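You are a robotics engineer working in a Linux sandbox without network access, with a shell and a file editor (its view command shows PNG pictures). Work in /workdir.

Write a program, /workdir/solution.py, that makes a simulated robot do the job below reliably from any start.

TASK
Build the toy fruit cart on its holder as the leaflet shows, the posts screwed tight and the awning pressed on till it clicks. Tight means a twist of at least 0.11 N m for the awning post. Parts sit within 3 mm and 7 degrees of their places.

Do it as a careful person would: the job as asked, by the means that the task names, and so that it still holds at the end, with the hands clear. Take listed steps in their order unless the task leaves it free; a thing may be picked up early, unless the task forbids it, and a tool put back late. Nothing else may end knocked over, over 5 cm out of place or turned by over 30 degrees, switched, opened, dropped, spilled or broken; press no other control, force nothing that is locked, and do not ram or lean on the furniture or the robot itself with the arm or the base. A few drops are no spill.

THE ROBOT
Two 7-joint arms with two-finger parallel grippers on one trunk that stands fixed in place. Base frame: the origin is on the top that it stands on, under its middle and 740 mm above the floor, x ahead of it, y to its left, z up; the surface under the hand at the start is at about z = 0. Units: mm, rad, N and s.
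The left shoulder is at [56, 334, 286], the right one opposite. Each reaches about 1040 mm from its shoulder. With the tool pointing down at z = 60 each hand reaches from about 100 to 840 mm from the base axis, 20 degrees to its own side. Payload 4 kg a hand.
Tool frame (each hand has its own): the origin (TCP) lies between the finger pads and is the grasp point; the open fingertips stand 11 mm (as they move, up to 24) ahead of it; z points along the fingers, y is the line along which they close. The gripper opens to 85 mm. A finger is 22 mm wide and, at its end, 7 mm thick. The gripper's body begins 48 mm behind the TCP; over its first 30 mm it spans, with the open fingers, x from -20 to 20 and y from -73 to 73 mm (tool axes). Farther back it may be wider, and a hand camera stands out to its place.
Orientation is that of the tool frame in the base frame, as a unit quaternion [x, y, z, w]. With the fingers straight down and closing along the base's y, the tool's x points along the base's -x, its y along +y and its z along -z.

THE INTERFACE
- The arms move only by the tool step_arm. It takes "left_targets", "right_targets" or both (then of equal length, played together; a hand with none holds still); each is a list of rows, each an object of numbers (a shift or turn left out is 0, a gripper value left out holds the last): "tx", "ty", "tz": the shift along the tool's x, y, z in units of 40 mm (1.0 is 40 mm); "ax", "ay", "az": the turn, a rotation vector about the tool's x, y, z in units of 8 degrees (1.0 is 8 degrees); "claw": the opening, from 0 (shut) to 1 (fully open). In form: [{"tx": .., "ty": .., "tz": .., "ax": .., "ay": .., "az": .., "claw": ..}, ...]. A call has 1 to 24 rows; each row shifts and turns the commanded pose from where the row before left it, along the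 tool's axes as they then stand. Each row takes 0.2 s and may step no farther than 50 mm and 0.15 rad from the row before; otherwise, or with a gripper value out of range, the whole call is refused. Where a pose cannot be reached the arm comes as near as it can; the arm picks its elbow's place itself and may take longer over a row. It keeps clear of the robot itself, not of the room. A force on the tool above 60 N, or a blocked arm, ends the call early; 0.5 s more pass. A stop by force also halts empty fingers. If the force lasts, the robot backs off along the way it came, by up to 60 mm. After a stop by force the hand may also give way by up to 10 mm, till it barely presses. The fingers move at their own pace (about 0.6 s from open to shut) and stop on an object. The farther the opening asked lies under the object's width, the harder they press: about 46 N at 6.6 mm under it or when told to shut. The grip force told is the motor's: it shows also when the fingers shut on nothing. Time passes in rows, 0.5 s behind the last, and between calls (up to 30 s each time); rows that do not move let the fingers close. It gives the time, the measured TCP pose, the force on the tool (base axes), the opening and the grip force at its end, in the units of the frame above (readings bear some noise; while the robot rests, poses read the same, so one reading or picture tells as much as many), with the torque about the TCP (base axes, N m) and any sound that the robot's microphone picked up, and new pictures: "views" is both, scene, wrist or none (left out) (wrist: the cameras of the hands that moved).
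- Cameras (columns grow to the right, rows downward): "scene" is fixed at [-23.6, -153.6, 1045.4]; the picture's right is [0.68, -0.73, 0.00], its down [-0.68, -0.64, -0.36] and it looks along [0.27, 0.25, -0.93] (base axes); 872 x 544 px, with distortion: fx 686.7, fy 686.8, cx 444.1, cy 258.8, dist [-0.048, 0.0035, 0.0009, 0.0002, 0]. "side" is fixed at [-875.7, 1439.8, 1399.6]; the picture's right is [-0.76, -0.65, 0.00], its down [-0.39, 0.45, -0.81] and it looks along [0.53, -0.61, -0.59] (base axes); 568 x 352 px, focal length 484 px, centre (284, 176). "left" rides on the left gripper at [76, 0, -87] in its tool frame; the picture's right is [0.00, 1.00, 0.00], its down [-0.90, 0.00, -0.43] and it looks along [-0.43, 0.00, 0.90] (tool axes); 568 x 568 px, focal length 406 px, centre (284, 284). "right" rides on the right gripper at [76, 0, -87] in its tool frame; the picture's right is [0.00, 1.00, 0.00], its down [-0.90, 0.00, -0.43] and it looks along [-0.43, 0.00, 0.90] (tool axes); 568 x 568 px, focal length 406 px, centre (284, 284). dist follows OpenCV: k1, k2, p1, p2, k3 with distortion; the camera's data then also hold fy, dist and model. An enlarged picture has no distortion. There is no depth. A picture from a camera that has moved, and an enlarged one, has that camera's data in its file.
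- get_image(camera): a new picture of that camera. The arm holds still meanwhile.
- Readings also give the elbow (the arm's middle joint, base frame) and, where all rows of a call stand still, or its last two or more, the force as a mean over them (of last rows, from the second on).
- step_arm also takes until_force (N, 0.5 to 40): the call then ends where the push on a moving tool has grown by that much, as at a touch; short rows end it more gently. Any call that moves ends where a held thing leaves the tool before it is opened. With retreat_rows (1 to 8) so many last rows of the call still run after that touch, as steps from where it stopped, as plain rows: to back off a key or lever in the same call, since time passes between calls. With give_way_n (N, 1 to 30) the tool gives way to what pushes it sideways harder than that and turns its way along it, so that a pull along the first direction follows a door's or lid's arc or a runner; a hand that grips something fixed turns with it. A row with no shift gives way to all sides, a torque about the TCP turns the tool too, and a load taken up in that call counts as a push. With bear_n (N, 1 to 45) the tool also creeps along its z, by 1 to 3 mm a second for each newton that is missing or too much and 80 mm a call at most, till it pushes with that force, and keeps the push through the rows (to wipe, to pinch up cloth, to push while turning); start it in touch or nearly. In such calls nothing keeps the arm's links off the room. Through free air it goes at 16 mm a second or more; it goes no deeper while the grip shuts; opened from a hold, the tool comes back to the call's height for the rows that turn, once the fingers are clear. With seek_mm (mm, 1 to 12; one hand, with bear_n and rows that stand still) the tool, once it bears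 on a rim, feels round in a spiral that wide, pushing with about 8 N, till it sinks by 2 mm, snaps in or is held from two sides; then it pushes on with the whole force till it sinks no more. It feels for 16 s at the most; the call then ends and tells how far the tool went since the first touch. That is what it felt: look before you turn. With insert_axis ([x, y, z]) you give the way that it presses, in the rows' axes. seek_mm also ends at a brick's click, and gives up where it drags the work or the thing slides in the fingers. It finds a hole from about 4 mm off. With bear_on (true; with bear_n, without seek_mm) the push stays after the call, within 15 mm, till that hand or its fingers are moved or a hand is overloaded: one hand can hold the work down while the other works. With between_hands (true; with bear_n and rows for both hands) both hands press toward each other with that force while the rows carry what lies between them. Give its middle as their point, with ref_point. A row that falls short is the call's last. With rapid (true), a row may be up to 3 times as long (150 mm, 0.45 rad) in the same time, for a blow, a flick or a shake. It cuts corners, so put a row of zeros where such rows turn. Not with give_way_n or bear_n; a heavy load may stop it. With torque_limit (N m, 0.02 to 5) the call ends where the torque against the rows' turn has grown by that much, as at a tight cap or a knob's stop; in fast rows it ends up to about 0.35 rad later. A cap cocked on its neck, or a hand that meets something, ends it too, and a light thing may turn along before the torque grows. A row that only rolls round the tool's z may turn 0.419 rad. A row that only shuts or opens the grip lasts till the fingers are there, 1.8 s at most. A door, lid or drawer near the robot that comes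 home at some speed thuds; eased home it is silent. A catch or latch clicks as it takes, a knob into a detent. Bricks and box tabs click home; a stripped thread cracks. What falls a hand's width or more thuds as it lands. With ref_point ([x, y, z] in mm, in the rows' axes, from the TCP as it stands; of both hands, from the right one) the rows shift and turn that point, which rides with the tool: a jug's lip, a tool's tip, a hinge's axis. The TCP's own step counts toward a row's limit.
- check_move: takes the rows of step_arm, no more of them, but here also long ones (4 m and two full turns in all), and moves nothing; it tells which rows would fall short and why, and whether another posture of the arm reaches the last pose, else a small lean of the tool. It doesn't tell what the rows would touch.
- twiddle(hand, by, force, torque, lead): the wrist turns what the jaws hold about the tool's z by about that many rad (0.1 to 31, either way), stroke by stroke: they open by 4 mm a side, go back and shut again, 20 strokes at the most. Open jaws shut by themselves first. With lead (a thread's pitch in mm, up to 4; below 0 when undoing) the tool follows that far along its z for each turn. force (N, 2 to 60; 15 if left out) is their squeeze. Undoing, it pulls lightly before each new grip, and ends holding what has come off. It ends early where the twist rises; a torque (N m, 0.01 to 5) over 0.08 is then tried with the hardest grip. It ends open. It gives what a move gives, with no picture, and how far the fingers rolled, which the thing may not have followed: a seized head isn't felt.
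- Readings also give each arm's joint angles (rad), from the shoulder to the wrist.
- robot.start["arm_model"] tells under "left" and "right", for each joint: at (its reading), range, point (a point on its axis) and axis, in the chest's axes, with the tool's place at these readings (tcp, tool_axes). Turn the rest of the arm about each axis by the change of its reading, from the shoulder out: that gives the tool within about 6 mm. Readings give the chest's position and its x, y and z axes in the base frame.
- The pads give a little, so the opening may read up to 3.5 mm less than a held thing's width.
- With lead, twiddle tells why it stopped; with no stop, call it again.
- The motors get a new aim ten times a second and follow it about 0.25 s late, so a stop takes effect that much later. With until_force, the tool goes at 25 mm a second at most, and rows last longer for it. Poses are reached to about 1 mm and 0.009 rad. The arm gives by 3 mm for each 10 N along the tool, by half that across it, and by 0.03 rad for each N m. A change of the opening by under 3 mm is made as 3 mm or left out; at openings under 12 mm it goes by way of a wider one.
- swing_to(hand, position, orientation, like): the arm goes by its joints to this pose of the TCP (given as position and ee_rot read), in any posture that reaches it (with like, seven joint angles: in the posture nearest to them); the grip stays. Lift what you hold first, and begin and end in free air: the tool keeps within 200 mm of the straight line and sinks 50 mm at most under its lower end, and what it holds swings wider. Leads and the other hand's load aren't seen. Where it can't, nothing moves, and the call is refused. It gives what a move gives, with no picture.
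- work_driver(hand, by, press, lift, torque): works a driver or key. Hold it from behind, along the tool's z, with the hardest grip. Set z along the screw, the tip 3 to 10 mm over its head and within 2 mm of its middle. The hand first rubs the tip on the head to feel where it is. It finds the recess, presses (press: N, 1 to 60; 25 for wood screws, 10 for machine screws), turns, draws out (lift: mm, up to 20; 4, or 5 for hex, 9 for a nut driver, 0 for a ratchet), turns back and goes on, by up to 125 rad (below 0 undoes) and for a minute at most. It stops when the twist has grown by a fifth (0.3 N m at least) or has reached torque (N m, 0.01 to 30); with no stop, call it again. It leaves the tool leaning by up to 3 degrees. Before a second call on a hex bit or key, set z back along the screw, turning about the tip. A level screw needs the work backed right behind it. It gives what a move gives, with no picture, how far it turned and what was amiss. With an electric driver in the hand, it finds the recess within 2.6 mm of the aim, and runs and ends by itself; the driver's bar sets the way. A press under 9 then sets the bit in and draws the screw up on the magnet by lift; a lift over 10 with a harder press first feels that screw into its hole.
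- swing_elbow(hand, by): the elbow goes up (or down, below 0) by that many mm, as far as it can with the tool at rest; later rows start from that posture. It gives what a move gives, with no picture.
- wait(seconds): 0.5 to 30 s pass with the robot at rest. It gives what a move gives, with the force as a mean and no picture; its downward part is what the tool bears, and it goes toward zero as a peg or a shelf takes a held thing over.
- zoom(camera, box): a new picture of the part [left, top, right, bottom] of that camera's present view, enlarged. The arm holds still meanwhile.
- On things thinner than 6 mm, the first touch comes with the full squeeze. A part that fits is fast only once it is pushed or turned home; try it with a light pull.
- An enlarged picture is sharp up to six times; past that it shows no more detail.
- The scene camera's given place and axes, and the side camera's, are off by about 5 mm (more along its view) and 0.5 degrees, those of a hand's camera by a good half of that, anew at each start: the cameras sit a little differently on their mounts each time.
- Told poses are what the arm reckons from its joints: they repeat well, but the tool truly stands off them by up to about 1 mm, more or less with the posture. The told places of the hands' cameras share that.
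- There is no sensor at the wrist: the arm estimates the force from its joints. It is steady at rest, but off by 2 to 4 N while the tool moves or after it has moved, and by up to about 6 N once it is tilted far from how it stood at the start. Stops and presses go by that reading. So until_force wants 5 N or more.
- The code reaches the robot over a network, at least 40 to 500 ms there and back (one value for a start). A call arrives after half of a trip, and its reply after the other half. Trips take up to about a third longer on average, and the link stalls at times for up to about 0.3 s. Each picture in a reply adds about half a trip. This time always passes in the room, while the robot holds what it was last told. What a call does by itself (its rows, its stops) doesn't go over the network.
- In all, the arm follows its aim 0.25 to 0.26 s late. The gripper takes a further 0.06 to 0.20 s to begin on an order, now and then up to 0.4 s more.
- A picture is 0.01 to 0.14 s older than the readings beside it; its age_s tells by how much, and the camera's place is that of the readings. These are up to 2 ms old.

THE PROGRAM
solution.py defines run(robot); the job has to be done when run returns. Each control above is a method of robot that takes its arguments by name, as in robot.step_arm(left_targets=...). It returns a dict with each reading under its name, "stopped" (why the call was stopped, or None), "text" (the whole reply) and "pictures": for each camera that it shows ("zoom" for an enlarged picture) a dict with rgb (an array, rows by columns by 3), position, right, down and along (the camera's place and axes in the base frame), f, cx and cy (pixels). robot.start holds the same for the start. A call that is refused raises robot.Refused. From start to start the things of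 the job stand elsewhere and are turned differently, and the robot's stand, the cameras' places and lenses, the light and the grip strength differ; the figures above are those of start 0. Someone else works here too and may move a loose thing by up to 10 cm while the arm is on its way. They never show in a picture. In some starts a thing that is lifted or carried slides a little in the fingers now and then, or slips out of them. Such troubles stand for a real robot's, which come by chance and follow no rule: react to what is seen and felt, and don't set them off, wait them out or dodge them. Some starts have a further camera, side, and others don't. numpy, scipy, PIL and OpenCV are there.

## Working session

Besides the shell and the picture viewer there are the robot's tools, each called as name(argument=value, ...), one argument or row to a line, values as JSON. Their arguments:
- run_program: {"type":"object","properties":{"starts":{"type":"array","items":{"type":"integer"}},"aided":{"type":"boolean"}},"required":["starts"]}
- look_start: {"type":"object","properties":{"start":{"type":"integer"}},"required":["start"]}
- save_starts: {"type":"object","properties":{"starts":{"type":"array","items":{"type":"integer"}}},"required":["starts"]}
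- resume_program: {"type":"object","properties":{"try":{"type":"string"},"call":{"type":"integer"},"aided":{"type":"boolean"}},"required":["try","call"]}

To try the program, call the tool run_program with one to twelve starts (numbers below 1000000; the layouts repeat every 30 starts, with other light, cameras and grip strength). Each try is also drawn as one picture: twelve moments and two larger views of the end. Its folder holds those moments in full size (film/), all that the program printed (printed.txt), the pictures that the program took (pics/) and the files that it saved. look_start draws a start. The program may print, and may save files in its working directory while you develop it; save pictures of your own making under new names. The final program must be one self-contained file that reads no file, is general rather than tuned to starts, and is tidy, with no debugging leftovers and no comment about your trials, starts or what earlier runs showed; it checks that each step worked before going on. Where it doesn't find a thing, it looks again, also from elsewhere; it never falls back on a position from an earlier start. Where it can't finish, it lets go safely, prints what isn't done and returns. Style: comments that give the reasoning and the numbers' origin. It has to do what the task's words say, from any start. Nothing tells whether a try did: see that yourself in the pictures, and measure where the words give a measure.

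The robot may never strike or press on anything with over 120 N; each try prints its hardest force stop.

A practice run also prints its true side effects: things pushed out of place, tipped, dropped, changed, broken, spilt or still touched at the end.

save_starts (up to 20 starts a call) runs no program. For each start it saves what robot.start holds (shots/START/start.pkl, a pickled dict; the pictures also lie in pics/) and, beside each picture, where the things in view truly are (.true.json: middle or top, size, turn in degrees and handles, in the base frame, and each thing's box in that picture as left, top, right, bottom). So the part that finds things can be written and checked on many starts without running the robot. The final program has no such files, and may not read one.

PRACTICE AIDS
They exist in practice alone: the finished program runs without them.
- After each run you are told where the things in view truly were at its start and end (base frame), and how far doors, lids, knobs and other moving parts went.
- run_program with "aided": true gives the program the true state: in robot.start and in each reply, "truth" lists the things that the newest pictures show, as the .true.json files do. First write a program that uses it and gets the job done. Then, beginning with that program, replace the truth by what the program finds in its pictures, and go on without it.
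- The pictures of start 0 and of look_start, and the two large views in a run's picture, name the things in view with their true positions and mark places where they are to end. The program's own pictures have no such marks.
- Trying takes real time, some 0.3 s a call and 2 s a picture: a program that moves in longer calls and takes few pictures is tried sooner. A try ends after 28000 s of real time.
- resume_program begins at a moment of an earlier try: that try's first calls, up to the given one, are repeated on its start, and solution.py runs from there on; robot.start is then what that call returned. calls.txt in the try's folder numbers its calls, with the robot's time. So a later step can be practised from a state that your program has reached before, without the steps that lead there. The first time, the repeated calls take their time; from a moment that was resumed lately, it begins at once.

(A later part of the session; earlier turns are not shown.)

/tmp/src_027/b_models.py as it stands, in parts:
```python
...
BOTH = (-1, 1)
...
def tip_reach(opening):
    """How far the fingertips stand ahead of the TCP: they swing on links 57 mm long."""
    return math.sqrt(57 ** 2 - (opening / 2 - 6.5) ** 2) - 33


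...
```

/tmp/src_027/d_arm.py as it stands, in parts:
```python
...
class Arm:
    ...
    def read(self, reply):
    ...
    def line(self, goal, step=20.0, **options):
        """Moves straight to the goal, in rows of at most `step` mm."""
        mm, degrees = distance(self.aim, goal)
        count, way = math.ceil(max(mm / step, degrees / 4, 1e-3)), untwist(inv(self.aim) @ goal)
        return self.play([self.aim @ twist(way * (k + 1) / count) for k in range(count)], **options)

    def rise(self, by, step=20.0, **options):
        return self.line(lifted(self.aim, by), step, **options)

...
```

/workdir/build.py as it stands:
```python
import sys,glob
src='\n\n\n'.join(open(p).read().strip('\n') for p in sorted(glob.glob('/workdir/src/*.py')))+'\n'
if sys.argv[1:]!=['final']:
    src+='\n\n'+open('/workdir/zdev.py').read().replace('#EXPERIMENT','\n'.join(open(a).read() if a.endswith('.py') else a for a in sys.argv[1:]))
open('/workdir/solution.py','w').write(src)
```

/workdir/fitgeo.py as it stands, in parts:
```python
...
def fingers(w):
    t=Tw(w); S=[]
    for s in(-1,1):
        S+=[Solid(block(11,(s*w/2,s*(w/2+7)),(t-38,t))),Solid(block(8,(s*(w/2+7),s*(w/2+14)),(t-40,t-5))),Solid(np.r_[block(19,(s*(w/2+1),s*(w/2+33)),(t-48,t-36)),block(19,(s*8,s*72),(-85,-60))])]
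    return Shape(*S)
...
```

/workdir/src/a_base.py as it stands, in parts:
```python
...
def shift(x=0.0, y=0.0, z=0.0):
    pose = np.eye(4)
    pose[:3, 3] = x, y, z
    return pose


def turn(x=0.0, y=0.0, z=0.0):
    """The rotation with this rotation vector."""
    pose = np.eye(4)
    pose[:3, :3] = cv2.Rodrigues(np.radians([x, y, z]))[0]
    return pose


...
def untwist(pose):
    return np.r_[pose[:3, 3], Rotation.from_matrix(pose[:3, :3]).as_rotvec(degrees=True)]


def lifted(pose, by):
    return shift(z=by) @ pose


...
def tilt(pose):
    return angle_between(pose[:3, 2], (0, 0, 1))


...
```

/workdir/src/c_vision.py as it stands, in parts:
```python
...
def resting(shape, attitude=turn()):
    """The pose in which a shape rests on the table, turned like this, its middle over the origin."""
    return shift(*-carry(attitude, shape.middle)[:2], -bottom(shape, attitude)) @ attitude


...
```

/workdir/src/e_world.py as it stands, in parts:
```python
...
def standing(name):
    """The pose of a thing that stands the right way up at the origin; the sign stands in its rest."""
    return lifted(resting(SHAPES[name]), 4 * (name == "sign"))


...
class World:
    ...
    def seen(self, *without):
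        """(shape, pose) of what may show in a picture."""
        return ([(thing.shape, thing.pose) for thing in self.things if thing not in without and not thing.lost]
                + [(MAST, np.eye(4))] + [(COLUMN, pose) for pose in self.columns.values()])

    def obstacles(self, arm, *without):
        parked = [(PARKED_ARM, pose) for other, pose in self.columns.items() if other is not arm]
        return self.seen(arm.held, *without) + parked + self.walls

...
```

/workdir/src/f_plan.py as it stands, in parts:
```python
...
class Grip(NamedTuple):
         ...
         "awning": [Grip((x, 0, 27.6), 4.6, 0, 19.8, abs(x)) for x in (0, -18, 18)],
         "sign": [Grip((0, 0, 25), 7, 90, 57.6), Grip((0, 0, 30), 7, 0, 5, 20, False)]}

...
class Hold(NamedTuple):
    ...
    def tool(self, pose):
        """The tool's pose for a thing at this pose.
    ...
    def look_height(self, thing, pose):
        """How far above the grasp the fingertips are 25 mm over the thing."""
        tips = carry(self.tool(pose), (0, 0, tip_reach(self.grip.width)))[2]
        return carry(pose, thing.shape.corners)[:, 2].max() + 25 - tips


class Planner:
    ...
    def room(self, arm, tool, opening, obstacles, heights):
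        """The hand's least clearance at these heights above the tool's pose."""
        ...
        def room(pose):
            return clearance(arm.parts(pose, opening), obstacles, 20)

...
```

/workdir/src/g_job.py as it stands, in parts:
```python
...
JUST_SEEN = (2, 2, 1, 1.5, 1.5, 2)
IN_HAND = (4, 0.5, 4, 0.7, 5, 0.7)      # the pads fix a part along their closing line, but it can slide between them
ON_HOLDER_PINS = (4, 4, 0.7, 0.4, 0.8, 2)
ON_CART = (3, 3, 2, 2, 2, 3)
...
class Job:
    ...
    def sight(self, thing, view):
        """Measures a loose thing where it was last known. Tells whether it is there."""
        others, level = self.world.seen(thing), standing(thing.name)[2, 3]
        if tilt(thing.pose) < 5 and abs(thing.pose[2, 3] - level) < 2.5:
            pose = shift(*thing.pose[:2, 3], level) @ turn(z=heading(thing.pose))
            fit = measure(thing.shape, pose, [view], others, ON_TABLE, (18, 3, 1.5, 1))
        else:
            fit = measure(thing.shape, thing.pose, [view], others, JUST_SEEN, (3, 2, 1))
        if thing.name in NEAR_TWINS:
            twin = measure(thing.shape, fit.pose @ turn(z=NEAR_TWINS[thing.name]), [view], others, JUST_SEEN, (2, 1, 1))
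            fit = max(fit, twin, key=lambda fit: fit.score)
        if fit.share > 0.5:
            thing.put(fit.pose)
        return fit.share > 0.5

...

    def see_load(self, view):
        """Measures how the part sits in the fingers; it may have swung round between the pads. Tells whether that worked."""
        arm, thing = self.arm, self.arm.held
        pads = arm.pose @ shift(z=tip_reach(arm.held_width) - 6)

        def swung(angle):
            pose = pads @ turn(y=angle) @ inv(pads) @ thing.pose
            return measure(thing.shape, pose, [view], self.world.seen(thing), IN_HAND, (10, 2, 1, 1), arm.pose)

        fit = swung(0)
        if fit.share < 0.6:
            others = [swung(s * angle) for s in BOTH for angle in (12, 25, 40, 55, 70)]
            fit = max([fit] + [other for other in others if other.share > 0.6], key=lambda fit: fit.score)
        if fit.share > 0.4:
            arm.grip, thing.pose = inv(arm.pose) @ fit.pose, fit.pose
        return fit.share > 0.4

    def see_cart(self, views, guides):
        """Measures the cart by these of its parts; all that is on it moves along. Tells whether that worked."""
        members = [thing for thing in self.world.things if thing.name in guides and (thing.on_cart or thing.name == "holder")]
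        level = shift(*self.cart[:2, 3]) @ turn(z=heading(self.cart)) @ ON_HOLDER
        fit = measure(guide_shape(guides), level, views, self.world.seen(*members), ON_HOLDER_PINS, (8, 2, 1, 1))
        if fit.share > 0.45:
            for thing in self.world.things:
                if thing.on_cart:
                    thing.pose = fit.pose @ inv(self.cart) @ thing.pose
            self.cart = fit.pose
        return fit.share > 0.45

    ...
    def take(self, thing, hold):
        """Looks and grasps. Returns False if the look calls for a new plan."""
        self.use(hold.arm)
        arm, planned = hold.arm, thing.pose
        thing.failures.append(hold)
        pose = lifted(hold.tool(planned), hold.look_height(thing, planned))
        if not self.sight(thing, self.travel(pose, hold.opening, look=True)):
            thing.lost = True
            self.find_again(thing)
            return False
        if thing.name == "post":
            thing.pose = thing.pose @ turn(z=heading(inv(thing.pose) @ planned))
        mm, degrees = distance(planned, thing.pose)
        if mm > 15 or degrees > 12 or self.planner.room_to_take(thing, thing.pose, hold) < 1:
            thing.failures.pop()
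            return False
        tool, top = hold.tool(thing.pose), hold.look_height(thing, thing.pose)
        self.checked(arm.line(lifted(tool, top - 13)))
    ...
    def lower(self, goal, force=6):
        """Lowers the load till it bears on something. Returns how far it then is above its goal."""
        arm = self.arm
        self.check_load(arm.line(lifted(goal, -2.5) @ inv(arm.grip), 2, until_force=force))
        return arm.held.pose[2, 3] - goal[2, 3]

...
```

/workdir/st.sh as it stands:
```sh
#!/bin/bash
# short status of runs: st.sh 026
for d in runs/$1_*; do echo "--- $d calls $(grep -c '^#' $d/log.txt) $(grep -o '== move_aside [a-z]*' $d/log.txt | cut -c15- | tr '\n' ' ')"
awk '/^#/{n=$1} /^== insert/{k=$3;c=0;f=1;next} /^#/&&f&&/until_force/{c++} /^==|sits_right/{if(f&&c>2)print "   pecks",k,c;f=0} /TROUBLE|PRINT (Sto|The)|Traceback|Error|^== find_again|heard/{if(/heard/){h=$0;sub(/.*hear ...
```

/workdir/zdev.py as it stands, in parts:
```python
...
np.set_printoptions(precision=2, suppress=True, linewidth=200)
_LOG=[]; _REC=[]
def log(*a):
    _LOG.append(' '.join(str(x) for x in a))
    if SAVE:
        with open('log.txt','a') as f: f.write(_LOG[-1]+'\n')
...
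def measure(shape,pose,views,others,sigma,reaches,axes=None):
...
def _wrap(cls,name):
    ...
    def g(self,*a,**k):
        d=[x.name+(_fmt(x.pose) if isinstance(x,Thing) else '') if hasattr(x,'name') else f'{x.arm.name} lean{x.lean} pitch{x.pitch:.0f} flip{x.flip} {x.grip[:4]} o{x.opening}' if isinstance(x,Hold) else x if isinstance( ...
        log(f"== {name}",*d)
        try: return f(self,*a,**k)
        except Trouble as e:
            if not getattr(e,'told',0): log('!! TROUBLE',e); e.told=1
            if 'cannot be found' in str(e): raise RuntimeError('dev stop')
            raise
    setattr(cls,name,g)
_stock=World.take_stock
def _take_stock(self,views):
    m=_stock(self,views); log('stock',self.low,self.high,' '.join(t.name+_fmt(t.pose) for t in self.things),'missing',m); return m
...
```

View /workdir/v/a.png

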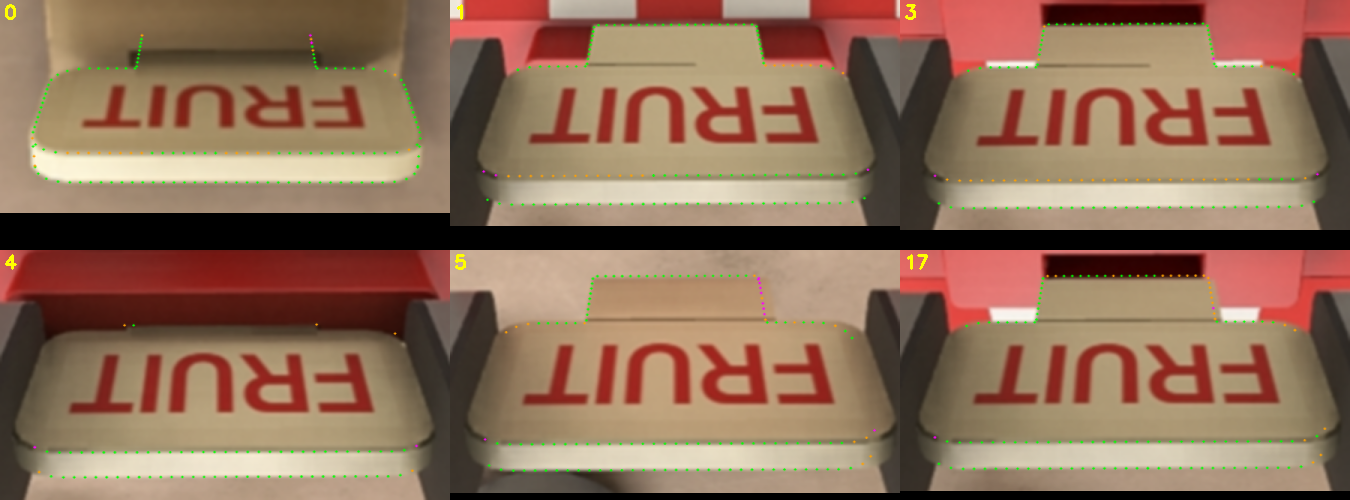

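```bash
cd /workdir && python3 - <<'E'
p='src/g_job.py'; s=open(p).read()
a=s.index('    def see_load'); b=s.index('    def see_cart')
s=s[:a]+'''    def see_load(self, view):
        """Measures how the part sits in the fingers. Tells whether that worked.

        One picture tells a small thing's distance poorly. So the part is taken to sit about as it was
        grasped, unless the picture shows that it has slid, or swung round between the pads."""
        arm, thing = self.arm, self.arm.held
        others, pads = self.world.seen(thing), arm.pose @ shift(z=tip_reach(arm.held_width) - 6)

        def swung(angle):
            pose = pads @ turn(y=angle) @ inv(pads) @ thing.pose
            return measure(thing.shape, pose, [view], others, SLID, (10, 2, 1, 1), arm.pose)

        firm = measure(thing.shape, thing.pose, [view], others, AS_GRASPED, (3, 2, 1, 1), pads)
        fits = [swung(0)]
        if max(firm.share, fits[0].share) < 0.5:
            fits += [fit for s in BOTH for angle in (12, 25, 40, 55, 70) if (fit := swung(s * angle)).share > 0.65]
        fit = max(fits, key=lambda fit: fit.score)
        if fit.score < 1.15 * firm.score:
            fit = firm
        if fit.share > 0.4:
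            arm.grip, thing.pose = inv(arm.pose) @ fit.pose, fit.pose
        return fit.share > 0.4

'''+s[b:]
s=s.replace('''IN_HAND = (4, 0.5, 4, 0.7, 5, 0.7)      # the pads fix a part along their closing line, but it can slide between them
''','''AS_GRASPED = (0.35, 0.5, 0.2, 0.7, 0.4, 1)
SLID = (4, 0.5, 4, 0.7, 5, 0.7)         # the pads fix a part along their closing line, but it can slide between them
''')
s=s.replace('''        pose = lifted(hold.tool(planned), hold.look_height(thing, planned))
''','''        pose = lifted(hold.tool(planned), hold.look_height(thing, planned))
        if hold.grip.width < 6:     # a board shows nothing from straight above
            pose = max((pose @ shift(y=s * 35) for s in BOTH),
                       key=lambda pose: self.planner.room(arm, pose, hold.opening, self.world.obstacles(arm), (0,)))
''')
open(p,'w').write(s)
E
cat > x_scan.py <<'E'
def _scan(self, step, goal, pecks):
    arm=self.arm; out=[]
    for peck in [(0,0)]+[(0,y) for y in (0.5,1,1.5,2,-0.5,-1,-1.5,-2)]+[(x,0) for x in (0.5,1,1.5,2,2.5,-0.5,-1,-1.5,-2,-2.5)]:
        aim = shift(*self.cart[:3, :2] @ peck) @ goal
        arm.line(lifted(aim, step.entry + 3) @ inv(arm.grip), 3); arm.line(lifted(aim, step.entry + 3) @ inv(arm.grip), 3)
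        off=untwist(inv(self.cart@step.place)@arm.held.pose)
        d=self.lower(aim)
        log('SCAN',peck,off[:2],round(d,1))
        arm.rise(step.entry+3-d,3)
    raise RuntimeError('dev stop')
Job.insert=_scan
E
python3 build.py x_scan.py 'GRIPS["sign"]=[Grip((0,0,30),7,0,5)]'
```

```text
(no output)
```

resume_program(
  try="027_start3",
  call=302,
)

```text
start 3: the program ran to its end; ended at 1074 s after 87 calls; force stops 0; side effects: cart sign is still touched; picture: runs/030_start3/film.png
truly, at the start (base frame, mm): cart chassis middle [307.0, 241.0, 21.0], turned -88.0 degrees; wheel set middle [459.0, 248.0, 26.0], turned -93.0 degrees; wheel set middle [420.0, 373.0, 25.0], turned 105.0 degrees; pull handle middle [243.0, 54.0, 8.0], turned 83.0 degrees; cart deck middle [459.0, -172.0, 5.0], turned -87.0 degrees; purple fruit punnet middle [316.0, -492.0, 15.0], turned 80.0 degrees; orange fruit punnet middle [183.0, -236.0, 15.0], turned -147.0 degrees; green fruit punnet middle [263.0, -373.0, 15.0], turned 12.0 degrees; fruit sign middle [382.0, 153.0, 25.0], turned -83.0 degrees; awning post middle [360.0, -329.0, 55.0], turned -70.0 degrees; awning post middle [433.0, -448.0, 55.0], turned -103.0 degrees; striped awning middle [597.0, -377.0, 18.0], turned -13.0 degrees; leaflet middle [618.0, 38.0, 133.0], turned -91.0 degrees; sign rest middle [382.0, 153.0, 7.0], turned -83.0 degrees; wheel rest middle [458.0, 213.0, 15.0], turned -93.0 degrees; taped carton middle [650.0, 420.0, 55.0], turned -88.0 degrees
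truly, at the end (base frame, mm): cart chassis middle [345.0, -70.0, 37.0], turned -89.0 degrees; wheel set middle [346.0, -120.0, 30.0], turned -89.0 degrees; wheel set middle [346.0, -20.0, 30.0], turned -89.0 degrees; pull handle middle [344.0, 43.0, 28.0], turned -90.0 degrees; cart deck middle [345.0, -70.0, 42.0], turned -89.0 degrees; purple fruit punnet middle [345.0, -27.0, 57.0], turned 90.0 degrees; orange fruit punnet middle [346.0, -71.0, 57.0], turned 91.0 degrees; green fruit punnet middle [346.0, -115.0, 57.0], turned -89.0 degrees; fruit sign middle [345.0, -67.0, 188.0], turned 91.0 degrees; awning post middle [346.0, -150.0, 97.0], turned -160.0 degrees; awning post middle [345.0, 10.0, 97.0], turned -6.0 degrees; striped awning middle [345.0, -70.0, 145.0], turned 91.0 degrees; sign rest middle [382.0, 153.0, 7.0], turned -83.0 degrees; leaflet middle [618.0, 38.0, 133.0], turned -91.0 degrees; wheel rest middle [458.0, 213.0, 15.0], turned -93.0 degrees
EXC RuntimeError('dev stop')
```

```bash
cd /workdir && grep -v '^#' runs/030_start3/log.txt | head -40; python3 build.py x_scan.py
```

```text
SNAP (np.float64(0.0), ('028_start3', 302))
== fit 11
== take sign[385.9 153.6 4.0 y96.9 t0.0] right lean0 pitch0 flip0 ((0, 0, 30), 7, 0, 5) o19
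   sight sign [382.4 152.6 3.7 y97.0 t0.7] d[-3.24 -0.95 -0.27 -0.09  0.64  0.16] share 0.99 score 0.37 fit0
== aim sign right lean0 pitch0 flip0 ((0, 0, 30), 7, 0, 5) o19
   see_load sign [375.0 -68.9 182.7 y-90.4 t0.5] d[ 0.5   0.65 -0.03  0.4  -0.09  0.46] share 0.82 score 0.67 fit1
   swung sign [375.3 -68.7 183.6 y-90.2 t1.3] d[ 1.43  0.8  -0.98  0.12 -0.99  0.21] share 0.83 score 0.67 fit2
   see_cart guide [346.1 -69.5 17.4 y-89.3 t0.1] d[ 0.3   0.82  1.39  0.06 -0.05  0.19] share 1.00 score 0.72 fit3
   see_load sign [346.2 -69.7 170.7 y-88.5 t0.4] d[-0.01 -0.23 -0.11 -0.11 -0.13 -0.62] share 0.82 score 0.63 fit4
   swung sign [346.0 -67.6 173.0 y-88.7 t1.9] d[ 0.42 -0.33 -2.44 -0.08  1.95 -0.42] share 0.78 score 0.61 fit5
== insert sign  
SCAN (0, 0) [ 0.28 -0.72] -0.2
SCAN (0, 0.5) [-0.07  0.59] -0.4
SCAN (0, 1) [0.08 1.35] -0.4
SCAN (0, 1.5) [0.48 1.15] 13.6
SCAN (0, 2) [-0.26  1.8 ] 13.5
SCAN (0, -0.5) [-0.17 -0.24] -0.5
SCAN (0, -1) [-0.49 -1.01] -0.3
SCAN (0, -1.5) [ 0.24 -1.71] -0.5
SCAN (0, -2) [-0.14 -2.47] 13.5
SCAN (0.5, 0) [0.8  0.02] -0.4
SCAN (1, 0) [ 1.79 -0.1 ] 13.6
SCAN (1.5, 0) [1.44 0.5 ] -0.6
SCAN (2, 0) [1.93 0.07] -0.3
SCAN (2.5, 0) [2.66 0.26] 13.6
SCAN (-0.5, 0) [-0.08 -0.47] -0.6
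SCAN (-1, 0) [-1.57  0.08] 13.3
SCAN (-1.5, 0) [-1.39 -1.26] 13.5
SCAN (-2, 0) [-1.57  0.47] 13.3
SCAN (-2.5, 0) [-2.91 -0.51] 13.3
Traceback (most recent call last):
  File "solution.py", line 1995, in run
    job.work(); job.stand_back()
    ~~~~~~~~^^
  File "solution.py", line 1831, in work
    if self.advance():
       ~~~~~~~~~~~~^^
  File "solution.py", line 1824, in advance
    self.fit(to_do[0])
    ~~~~~~~~^^^^^^^^^^
```

resume_program(
  try="027_start3",
  call=302,
)

```text
start 3: the program ran to its end; ended at 1065 s after 85 calls; force stops 0; side effects: cart sign is still touched; picture: runs/031_start3/film.png
truly, at the start (base frame, mm): cart chassis middle [307.0, 241.0, 21.0], turned -88.0 degrees; wheel set middle [459.0, 248.0, 26.0], turned -93.0 degrees; wheel set middle [420.0, 373.0, 25.0], turned 105.0 degrees; pull handle middle [243.0, 54.0, 8.0], turned 83.0 degrees; cart deck middle [459.0, -172.0, 5.0], turned -87.0 degrees; purple fruit punnet middle [316.0, -492.0, 15.0], turned 80.0 degrees; orange fruit punnet middle [183.0, -236.0, 15.0], turned -147.0 degrees; green fruit punnet middle [263.0, -373.0, 15.0], turned 12.0 degrees; fruit sign middle [382.0, 153.0, 25.0], turned -83.0 degrees; awning post middle [360.0, -329.0, 55.0], turned -70.0 degrees; awning post middle [433.0, -448.0, 55.0], turned -103.0 degrees; striped awning middle [597.0, -377.0, 18.0], turned -13.0 degrees; leaflet middle [618.0, 38.0, 133.0], turned -91.0 degrees; sign rest middle [382.0, 153.0, 7.0], turned -83.0 degrees; wheel rest middle [458.0, 213.0, 15.0], turned -93.0 degrees; taped carton middle [650.0, 420.0, 55.0], turned -88.0 degrees
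truly, at the end (base frame, mm): cart chassis middle [345.0, -70.0, 37.0], turned -89.0 degrees; wheel set middle [346.0, -120.0, 30.0], turned -89.0 degrees; wheel set middle [345.0, -20.0, 30.0], turned -89.0 degrees; pull handle middle [343.0, 43.0, 28.0], turned -89.0 degrees; cart deck middle [345.0, -70.0, 42.0], turned -89.0 degrees; purple fruit punnet middle [344.0, -26.0, 57.0], turned 91.0 degrees; orange fruit punnet middle [346.0, -71.0, 57.0], turned 91.0 degrees; green fruit punnet middle [346.0, -115.0, 57.0], turned -89.0 degrees; fruit sign middle [346.0, -68.0, 188.0], turned -89.0 degrees; awning post middle [346.0, -150.0, 97.0], turned -159.0 degrees; awning post middle [344.0, 10.0, 97.0], turned -6.0 degrees; striped awning middle [345.0, -70.0, 145.0], turned 91.0 degrees; sign rest middle [382.0, 153.0, 7.0], turned -83.0 degrees; leaflet middle [618.0, 38.0, 133.0], turned -91.0 degrees; wheel rest middle [458.0, 213.0, 15.0], turned -93.0 degrees
EXC RuntimeError('dev stop')
```

```bash
cd /workdir && grep -v '^#' runs/031_start3/log.txt | head -34
```

```text
SNAP (np.float64(0.0), ('030_start3', 302))
== fit 11
== take sign[385.9 153.6 4.0 y96.9 t0.0] right lean0 pitch0 flip0 ((0, 0, 25), 7, 90, 57.6) o71.6
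   sight sign [382.9 152.0 3.9 y97.1 t0.2] d[-3.   -1.56 -0.06 -0.19 -0.03  0.21] share 0.96 score 0.41 fit0
== aim sign right lean0 pitch0 flip0 ((0, 0, 25), 7, 90, 57.6) o71.6
   see_load sign [374.1 -69.9 182.2 y90.6 t0.4] d[-0.49 -0.21 -0.19 -0.01 -0.31  0.05] share 0.87 score 0.39 fit1
   swung sign [375.0 -69.9 183.8 y90.5 t0.9] d[ 1.01 -0.24 -1.73  0.   -1.15  0.11] share 0.85 score 0.43 fit2
   see_cart guide [346.9 -69.9 17.2 y-89.3 t0.3] d[ 0.42  0.53  1.21 -0.02 -0.34  0.2 ] share 0.99 score 0.68 fit3
   see_load sign [345.7 -69.8 170.6 y90.4 t0.4] d[ 0.24 -0.21  0.05 -0.14 -0.02  0.17] share 0.90 score 0.35 fit4
   swung sign [346.0 -69.8 171.1 y90.5 t0.2] d[ 0.72 -0.24 -0.43 -0.09 -0.32  0.15] share 0.89 score 0.38 fit5
== insert sign  
SCAN (0, 0) [-0.46  0.49] -0.1
SCAN (0, 0.5) [-0.17  0.08] -0.2
SCAN (0, 1) [-0.45  1.68] 13.8
SCAN (0, 1.5) [-0.47  1.59] 13.9
SCAN (0, 2) [0.23 1.8 ] 13.6
SCAN (0, -0.5) [ 0.62 -1.  ] -0.4
SCAN (0, -1) [ 0.22 -1.07] -0.2
SCAN (0, -1.5) [ 0.01 -1.86] -0.3
SCAN (0, -2) [ 0.01 -1.9 ] -0.2
SCAN (0.5, 0) [-0.05 -0.62] -0.3
SCAN (1, 0) [ 1.42 -0.74] 13.9
SCAN (1.5, 0) [1.94 0.68] 13.7
SCAN (2, 0) [ 1.77 -0.59] 13.6
SCAN (2.5, 0) [ 3.03 -0.11] 13.7
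SCAN (-0.5, 0) [-0.2  -0.24] -0.3
SCAN (-1, 0) [-0.79  0.16] -0.4
SCAN (-1.5, 0) [-1.89  0.18] 13.8
SCAN (-2, 0) [-2.22  0.33] 13.7
SCAN (-2.5, 0) [-2.11  0.48] 13.9
Traceback (most recent call last):
  File "solution.py", line 1994, in run
    job.work(); job.stand_back()
    ~~~~~~~~^^
```

```bash
cd /workdir && python3 - <<'E'
p='src/g_job.py'; s=open(p).read()
s=s.replace('''        if hold.grip.width < 6:     # a board shows nothing from straight above
            pose = max((pose @ shift(y=s * 35) for s in BOTH),
                       key=lambda pose: self.planner.room(arm, pose, hold.opening, self.world.obstacles(arm), (0,)))
''','')
s=s.replace("if fit.score < 1.15 * firm.score","if fit.score < 1.2 * firm.score")
s=s.replace('''        others, level = self.world.seen(thing), standing(thing.name)[2, 3]
        if tilt(thing.pose) < 5 and abs(thing.pose[2, 3] - level) < 2.5:
''','''        others, z = self.world.seen(thing), thing.pose[2, 3]
        level = min(standing(thing.name)[2, 3], resting(thing.shape)[2, 3], key=lambda level: abs(level - z))
        if tilt(thing.pose) < 5 and abs(z - level) < 3:
''')
open(p,'w').write(s)
p='src/f_plan.py'; s=open(p).read()
s=s.replace('"sign": [Grip((0, 0, 25), 7, 90, 57.6), Grip((0, 0, 30), 7, 0, 5, 20, False)]}','"sign": [Grip((0, 0, 25), 7, 90, 57.6)]}')
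open(p,'w').write(s)
p='zdev.py'; s=open(p).read()
s=s.replace("_TROUBLES","_TROUBLES")
s=s.replace('''            if 'cannot be found' in str(e): raise RuntimeError('dev stop')
''','''            if 'cannot be found' in str(e): raise RuntimeError('dev stop')
            if e.told==1:
                e.told=2; _TR.append(str(e))
                if _TR[-3:]==[str(e)]*3 and 'slipped' not in str(e): raise RuntimeError('dev stop, thrice the same')
''').replace("_LOG=[]; _REC=[]","_LOG=[]; _REC=[]; _TR=[]")
open(p,'w').write(s)
E
python3 build.py 'PATIENCE=30;DROP=range(12)'; ./lg.sh 029_start8 0 75 | grep -v 'swung.*share 0\.[0-3]' | cut -c1-150 | head -75
```

```text
SNAP (np.float64(0.9976913980931146), ('027_start8', 197))
== fit 6
== move_aside post[402.0 -77.0 12.3 y135.8 t87.7] post
== take post[402.0 -77.0 12.3 y135.8 t87.7] right lean24 pitch92 flip0 ((0, 0, 35), 12, 0, 16) o30
#1 right n14 V t=674 [382.8 -59.0 69.2 y-44.0 t24.0] w30.0 F[-0.4  0.9  2.9]   cpu24
   sight post [402.2 -77.2 14.2 y138.6 t86.2] d[ 0.19 -0.34  0.49 -0.89 -1.18  0.03] share 0.92 score 0.42 fit0
#2 right n1  t=675 [384.2 -59.6 59.8 y-44.0 t22.7] w30.0 F[0.  1.6 3.7]  
#3 right n9 {'uf': 10} t=678 [383.8 -59.7 27.6 y-44.5 t22.9] w30.0 F[-1.9  0.5  4.1]  
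#4 right n1  t=679 [383.7 -59.8 27.5 y-44.3 t22.5] w15.6 F[-1.7  1.   3.3]  
#5 right n5  t=680 [384.3 -60.0 45.6 y-44.4 t22.8] w15.6 F[0.5 1.3 0.7]  
== set_down 
#6 right n24  t=686 [381.9 -50.5 90.0 y166.4 t17.0] w15.6 F[-1.3  1.5  1.9]  
#7 right n16 V t=690 [389.8 -30.2 45.2 y89.7 t26.3] w15.6 F[-2.   0.8 -0.5]  
   swung post [389.3 -3.8 29.1 y73.6 t89.2] d[-2.27  0.74 -0.29 -0.62  0.85  0.31] share 1.00 score 0.57 fit1
#8 right n1  t=690 [391.3 -31.5 31.8 y90.0 t25.5] w15.6 F[-0.6  0.9  0.8]  
#9 right n5 {'uf': 6} t=692 [391.1 -32.0 27.3 y90.1 t25.5] w15.6 F[-1.4  1.8  2.1] row 5: TOUCH 
#10 right n1  t=693 [391.1 -32.0 27.2 y90.1 t25.5] w25.7 F[-0.9  2.1  1.2]  
#11 right n2  t=694 [391.1 -31.6 35.5 y90.1 t25.5] w25.4 F[-1.1  1.4 -0.8]  
#12 right n4 V t=696 [390.7 -31.9 72.2 y90.1 t25.5] w25.4 F[ 0.1  0.2 -1.2]  
   sight post [389.9 -5.6 13.0 y-87.2 t87.5] d[-0.49 -0.21 -0.99  2.53  0.08  0.04] share 0.98 score 0.58 fit2
== fit 6
== move_aside post[389.9 -5.6 13.0 y-90.1 t87.5] post
== take post[389.9 -5.6 13.0 y-90.1 t87.5] right lean8 pitch93 flip0 ((0, 0, 35), 4, 0, 16) o30
#13 right n5 V t=720 [390.0 -37.5 72.6 y89.8 t8.1] w30.4 F[-0.8  1.  -0.3]   cpu23
   sight post [390.1 -6.3 12.5 y-88.0 t88.1] d[ 0.15 -0.71 -0.03 -0.57  0.07  0.01] share 0.97 score 0.57 fit3
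#14 right n1  t=721 [390.0 -36.9 58.3 y89.9 t8.8] w30.4 F[-3.3 -0.7  2.3]  
#15 right n7 {'uf': 10} t=723 [390.0 -38.3 32.9 y89.7 t8.6] w30.4 F[-1.3  1.   0.8]  
#16 right n1  t=725 [390.0 -38.3 33.0 y89.8 t8.6] w16.0 F[-1.3  1.2  0.7]  
#17 right n5  t=726 [389.8 -37.1 51.1 y89.8 t8.6] w16.0 F[-0.2  1.4 -2.3]  
== set_down 
#18 right n24  t=732 [390.1 -105.4 65.2 y-112.3 t8.4] w15.6 F[-0.7 -1.  -1.7]  
#19 right n7 V t=734 [389.8 -113.6 51.9 y-90.5 t10.7] w15.6 F[-2.1  0.8  3.8]  
   swung post [388.6 -144.0 30.0 y-46.7 t89.4] d[ 0.64 -0.57  0.11  0.36  0.44  0.23] share 0.99 score 0.59 fit4
#20 right n1  t=735 [390.4 -113.4 38.1 y-90.1 t10.0] w15.6 F[-1.   1.   1.7]  
#21 right n5 {'uf': 6} t=737 [389.9 -113.5 33.1 y-90.1 t10.0] w15.6 F[-2.8  1.2  0.8] row 5: TOUCH 
#22 right n1  t=738 [389.9 -113.5 33.0 y-90.1 t10.0] w26.5 F[-2.7  1.4  0.3]  
#23 right n2  t=739 [390.7 -113.4 41.8 y-90.1 t10.0] w26.5 F[-3.2  1.6  0. ]  
#24 right n4 V t=740 [390.0 -113.6 71.6 y-90.0 t10.2] w26.5 F[-2.4  0.1  0.2]  
   sight post [390.8 -144.0 11.9 y101.8 t89.3] d[ 1.55  0.21 -0.21 -0.56 -0.28  0.16] share 0.99 score 0.62 fit5
== fit 6
== move_aside post[390.8 -144.0 11.9 y90.0 t89.3] post
== take post[390.8 -144.0 11.9 y90.0 t89.3] right lean40 pitch91 flip180 ((0, 0, 84), 12, 0, 16) o30
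#25 right n24  t=753 [390.1 -64.6 88.5 y121.9 t32.3] w30.4 F[ 0.1  0.2 -1.2]   cpu8
#26 right n8 V t=755 [390.4 -44.9 65.6 y90.0 t40.0] w30.4 F[0.5 1.2 0.2]  
   sight post [390.9 -143.3 12.1 y88.2 t89.2] d[ 0.07  0.63  0.13 -0.13  0.03  0.03] share 1.00 score 0.58 fit6
#27 right n1  t=756 [391.4 -43.7 53.6 y90.0 t40.1] w30.4 F[-1.2 -0.2 -0.2]  
#28 right n7 {'uf': 10} t=758 [390.8 -43.7 25.8 y90.0 t40.0] w30.4 F[-0.7  1.9  2.7]  
#29 right n1  t=759 [390.8 -43.6 25.8 y90.0 t40.0] w16.0 F[-0.9  2.2  2.6]  
#30 right n5  t=760 [390.8 -43.1 44.3 y90.1 t39.9] w16.0 F[-1.3  0.5 -1.4]  
== set_down 
#31 right n24  t=766 [389.3 -105.4 189.2 y89.6 t50.7] w16.0 F[-1.2  1.3  3.4]  
#32 right n4 V t=768 [389.6 -105.8 119.5 y89.6 t50.7] w16.0 F[-4.4 -0.1  3.1]  
   swung post [388.8 -90.5 18.2 y-89.9 t1.7] d[-0.92  0.82  3.25 -0.28  1.57 -0.32] share 0.73 score 0.36 fit7
#33 right n1  t=768 [390.2 -107.6 107.0 y89.0 t52.5] w16.0 F[-5.1  0.6  2.3]  
#34 right n5 {'uf': 6} t=770 [391.2 -108.2 100.5 y89.2 t52.4] w16.0 F[-1.8 -1.6  3.8] row 5: TOUCH 
#35 right n1  t=771 [391.2 -108.2 100.4 y89.2 t52.4] w26.5 F[-2.  -1.5  3.2]  
#36 right n2  t=772 [391.0 -108.0 109.0 y89.2 t52.3] w26.5 F[-2.2  0.3  1.8]  
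#37 right n5 V t=774 [390.9 -108.4 158.3 y89.2 t52.3] w26.5 F[-1.7  0.4  2.6]  
   sight post [390.1 -89.4 -0.5 y-82.7 t0.3] d[-0.28  0.67 -0.48 -0.15  0.25  7.72] share 0.74 score 0.37 fit8
== fit 6
== take post[390.1 -89.4 -0.5 y-82.7 t0.3] right lean0 pitch0 flip0 ((0, 0, 84), 12, 0, 16) o30
#38 right n24  t=780 [378.3 -96.7 170.0 y-117.4 t9.5] w30.4 F[ 0.1 -0.1 -0.5]  
#39 right n9 V t=782 [390.2 -88.9 157.0 y-82.5 t0.2] w30.4 F[-1.2  1.2  3.7]  
   sight post [391.8 -88.5 0.5 y-83.0 t0.1] d[ 1.59  0.88  0.5   0.01 -0.06 -0.3 ] share 0.98 score 0.43 fit9
#40 right n1  t=783 [391.2 -88.5 145.1 y-82.5 t0.2] w30.4 F[-0.1  0.6  1.8]  
#41 right n13 {'uf': 10} t=786 [391.7 -88.9 97.4 y-82.5 t0.3] w30.4 F[-0.6  1.6  2.6]  
#42 right n1  t=787 [391.7 -88.9 97.6 y-82.5 t0.3] w15.6 F[-0.7  1.6  2.9]  
#43 right n5  t=789 [391.1 -88.5 115.5 y-82.5 t0.3] w15.6 F[-0.7  1.3 -1.7]  
== aim post right lean0 pitch0 flip0 ((0, 0, 84), 12, 0, 16) o30
#44 right n24  t=794 [340.1 -95.9 174.3 y125.9 t0.2] w15.6 F[-1.2  1.9 -0.4]  
#45 right n7 V t=796 [328.6 -98.7 174.7 y89.9 t0.2] w15.6 F[0.8 2.7 0.5]  
   swung post [327.3 -97.9 76.3 y89.6 t0.3] d[-1.29  0.4   1.31 -0.38 -0.09  0.11] share 0.60 score 0.24 fit10
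   see_cart guide [293.7 -19.9 16.3 y-89.8 t0.2] d[-0.06 -0.14  0.33  0.23  0.1   0.45] share 0.70 score 0.27 fit11
#46 right n3  t=798 [295.0 -101.9 176.1 y90.4 t0.2] w15.6 F[0.1 1.2 0.8]  
#47 right n4 V t=799 [294.4 -101.1 162.2 y90.4 t0.6] w15.6 F[-1.1  2.3  1.4]  
```

run_program(
  starts=[2,7],
)

```text
start 2: the program ran to its end; ended at 4812 s after 1753 calls; force stops 0; side effects: none; picture: runs/032_start2/film.png
truly, at the start (base frame, mm): cart chassis middle [207.0, 241.0, 21.0], turned 76.0 degrees; wheel set middle [335.0, 215.0, 25.0], turned -50.0 degrees; wheel set middle [320.0, 361.0, 25.0], turned -65.0 degrees; pull handle middle [251.0, -96.0, 8.0], turned -160.0 degrees; cart deck middle [441.0, 9.0, 5.0], turned -82.0 degrees; purple fruit punnet middle [539.0, -305.0, 15.0], turned -78.0 degrees; orange fruit punnet middle [171.0, -1.0, 15.0], turned 112.0 degrees; green fruit punnet middle [381.0, -412.0, 15.0], turned -176.0 degrees; fruit sign middle [453.0, 189.0, 25.0], turned -100.0 degrees; awning post middle [307.0, -300.0, 55.0], turned -94.0 degrees; awning post middle [374.0, -287.0, 55.0], turned -62.0 degrees; striped awning middle [566.0, -177.0, 18.0], turned -15.0 degrees; leaflet middle [615.0, 126.0, 133.0], turned -89.0 degrees; sign rest middle [453.0, 189.0, 7.0], turned -100.0 degrees; wheel rest middle [425.0, 330.0, 15.0], turned -90.0 degrees
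truly, at the end (base frame, mm): cart chassis middle [345.0, 30.0, 37.0], turned -91.0 degrees; wheel set middle [346.0, 80.0, 30.0], turned -91.0 degrees; wheel set middle [347.0, -20.0, 30.0], turned 89.0 degrees; pull handle middle [346.0, 143.0, 28.0], turned -91.0 degrees; cart deck middle [346.0, 30.0, 42.0], turned -91.0 degrees; purple fruit punnet middle [539.0, -305.0, 15.0], turned -78.0 degrees; orange fruit punnet middle [167.0, -4.0, 15.0], turned 107.0 degrees; green fruit punnet middle [381.0, -412.0, 15.0], turned -176.0 degrees; fruit sign middle [453.0, 189.0, 25.0], turned -100.0 degrees; awning post middle [240.0, 149.0, 10.0], turned -176.0 degrees; awning post middle [346.0, 110.0, 97.0], turned -144.0 degrees; striped awning middle [566.0, -177.0, 18.0], turned -15.0 degrees

start 7: the program ran to its end; ended at 1798 s after 563 calls; force stops 0; side effects: none; picture: runs/032_start7/film.png
truly, at the start (base frame, mm): cart chassis middle [292.0, 271.0, 21.0], turned -88.0 degrees; wheel set middle [422.0, 505.0, 25.0], turned 4.0 degrees; wheel set middle [412.0, 282.0, 26.0], turned -81.0 degrees; pull handle middle [167.0, 255.0, 8.0], turned 109.0 degrees; cart deck middle [430.0, -15.0, 5.0], turned -95.0 degrees; purple fruit punnet middle [215.0, -308.0, 15.0], turned 56.0 degrees; orange fruit punnet middle [203.0, 22.0, 15.0], turned -158.0 degrees; green fruit punnet middle [171.0, -146.0, 15.0], turned 8.0 degrees; fruit sign middle [444.0, 172.0, 25.0], turned -77.0 degrees; awning post middle [361.0, -169.0, 55.0], turned -110.0 degrees; awning post middle [295.0, -330.0, 55.0], turned -56.0 degrees; striped awning middle [586.0, -271.0, 18.0], turned 47.0 degrees; taped carton middle [650.0, 520.0, 55.0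], turned -88.0 degrees; wheel rest middle [407.0, 318.0, 15.0], turned -81.0 degrees; sign rest middle [444.0, 172.0, 7.0], turned -77.0 degrees; leaflet middle [614.0, 155.0, 133.0], turned -89.0 degrees
truly, at the end (base frame, mm): cart chassis middle [345.0, 30.0, 37.0], turned -89.0 degrees; wheel set middle [347.0, -19.0, 30.0], turned -89.0 degrees; wheel set middle [346.0, 80.0, 30.0], turned -89.0 degrees; pull handle middle [343.0, 143.0, 28.0], turned -89.0 degrees; cart deck middle [345.0, 30.0, 42.0], turned -89.0 degrees; purple fruit punnet middle [344.0, 75.0, 57.0], turned -89.0 degrees; orange fruit punnet middle [345.0, 31.0, 57.0], turned -89.0 degrees; green fruit punnet middle [346.0, -13.0, 57.0], turned 91.0 degrees; fruit sign middle [345.0, 30.0, 170.0], turned -89.0 degrees; awning post middle [344.0, 110.0, 97.0], turned 165.0 degrees; awning post middle [346.0, -50.0, 97.0], turned 131.0 degrees; striped awning middle [345.0, 30.0, 145.0], turned -89.0 degrees
```

```bash
cd /workdir && ./st.sh 032 60 | grep -v "TROUBLE the .* slipped" | cut -c1-120 | head -80; grep -c '== take' runs/032_start2/log.txt; grep -n '^== take' runs/032_start2/log.txt | tail -8 | cut -c1-150
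```

```text
--- runs/032_start2 calls 1753 wheels chassis post post post post post post post post post post post post post post post
   #56 == find_again chassis[258.5 131.0 69.8 y-10.6 t0.2]
   #87 == find_again wheels[210.3 89.9 24.6 y-90.2 t0.1]
   #98 == find_again wheels[313.1 74.4 79.9 y-103.9 t0.0]
   #129 == find_again wheels[345.3 -19.3 83.7 y89.5 t0.4]
   #157 == find_again handle[285.8 -1.4 85.1 y-125.2 t0.6]
   #196 == find_again deck[431.6 18.2 78.8 y94.8 t0.4]
   #225 == find_again post[310.7 109.4 86.2 y-90.9 t0.3]
   #558 == find_again post[239.0 96.1 11.2 y91.7 t89.5]
   #727 == find_again post[238.3 96.4 11.2 y89.4 t89.5]
   #819 == find_again post[238.9 95.8 11.1 y94.8 t89.6]
   #944 == find_again post[238.9 95.9 11.4 y93.5 t89.4]
   #1751 PRINT Stopped, as too much went wrong. Not fitted: post, purple, orange, green, awning, sign
--- runs/032_start7 calls 563 chassis chassis chassis deck post post purple sign sign 
   #54 == find_again chassis[279.0 30.2 39.8 y-89.6 t0.1]
   #95 == find_again wheels[433.5 227.1 94.5 y-53.5 t0.2]
   #119 == find_again wheels[455.6 257.4 25.7 y145.7 t0.1]
   #128 == find_again wheels[437.3 198.4 95.8 y94.1 t0.3]
   #159 == find_again handle[178.1 242.5 70.2 y153.5 t0.1]
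   #209 == find_again deck[429.1 0.4 85.4 y-89.3 t0.2]
   #239 heard: thud 
   #239 == find_again post[379.1 -101.4 129.7 y-58.4 t0.3]
   #291 == find_again post[419.6 -204.0 70.1 y-95.7 t0.2]
   #331 heard: thud 
   #331 == find_again purple[298.5 -68.4 160.2 y-102.5 t0.1]
   #367 == find_again orange[204.9 22.7 0.0 y22.1 t0.0]
   #377 == find_again orange[244.7 19.7 85.3 y-59.4 t0.5]
   pecks orange 3
   #414 heard: thud 
   #414 == find_again green[290.2 -14.9 115.1 y90.9 t0.3]
   #450 heard: thud 
   #450 == find_again awning[543.9 -128.1 235.6 y144.3 t0.7]
   #472 heard: snap 30
   #482 heard: thud, thud 
   #482 == find_again sign[446.9 168.9 175.1 y101.9 t0.4]
   pecks sign 3
   #561 PRINT The cart is built.
150
2931:== take post[239.7 96.0 12.4 y88.8 t88.7] right lean0 pitch91 flip0 ((0, 0, 84), 12, 0, 16) o30
2950:== take post[239.7 96.2 12.3 y89.0 t88.5] right lean0 pitch92 flip0 ((0, 0, 84), 12, 0, 16) o30
2969:== take post[239.1 96.0 12.1 y88.8 t88.4] right lean0 pitch92 flip0 ((0, 0, 84), 12, 0, 16) o30
2988:== take post[239.4 96.3 12.2 y89.3 t88.5] right lean0 pitch91 flip0 ((0, 0, 84), 12, 0, 16) o30
3007:== take post[239.2 95.3 12.2 y88.9 t88.6] right lean0 pitch91 flip0 ((0, 0, 84), 12, 0, 16) o30
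3026:== take post[239.8 96.0 12.1 y88.9 t88.6] right lean0 pitch91 flip0 ((0, 0, 84), 12, 0, 16) o30
3045:== take post[239.4 95.1 12.4 y88.8 t88.5] right lean0 pitch92 flip0 ((0, 0, 84), 12, 0, 16) o30
3064:== take post[238.9 96.1 12.5 y88.9 t88.3] right lean0 pitch92 flip0 ((0, 0, 84), 12, 0, 16) o30
```

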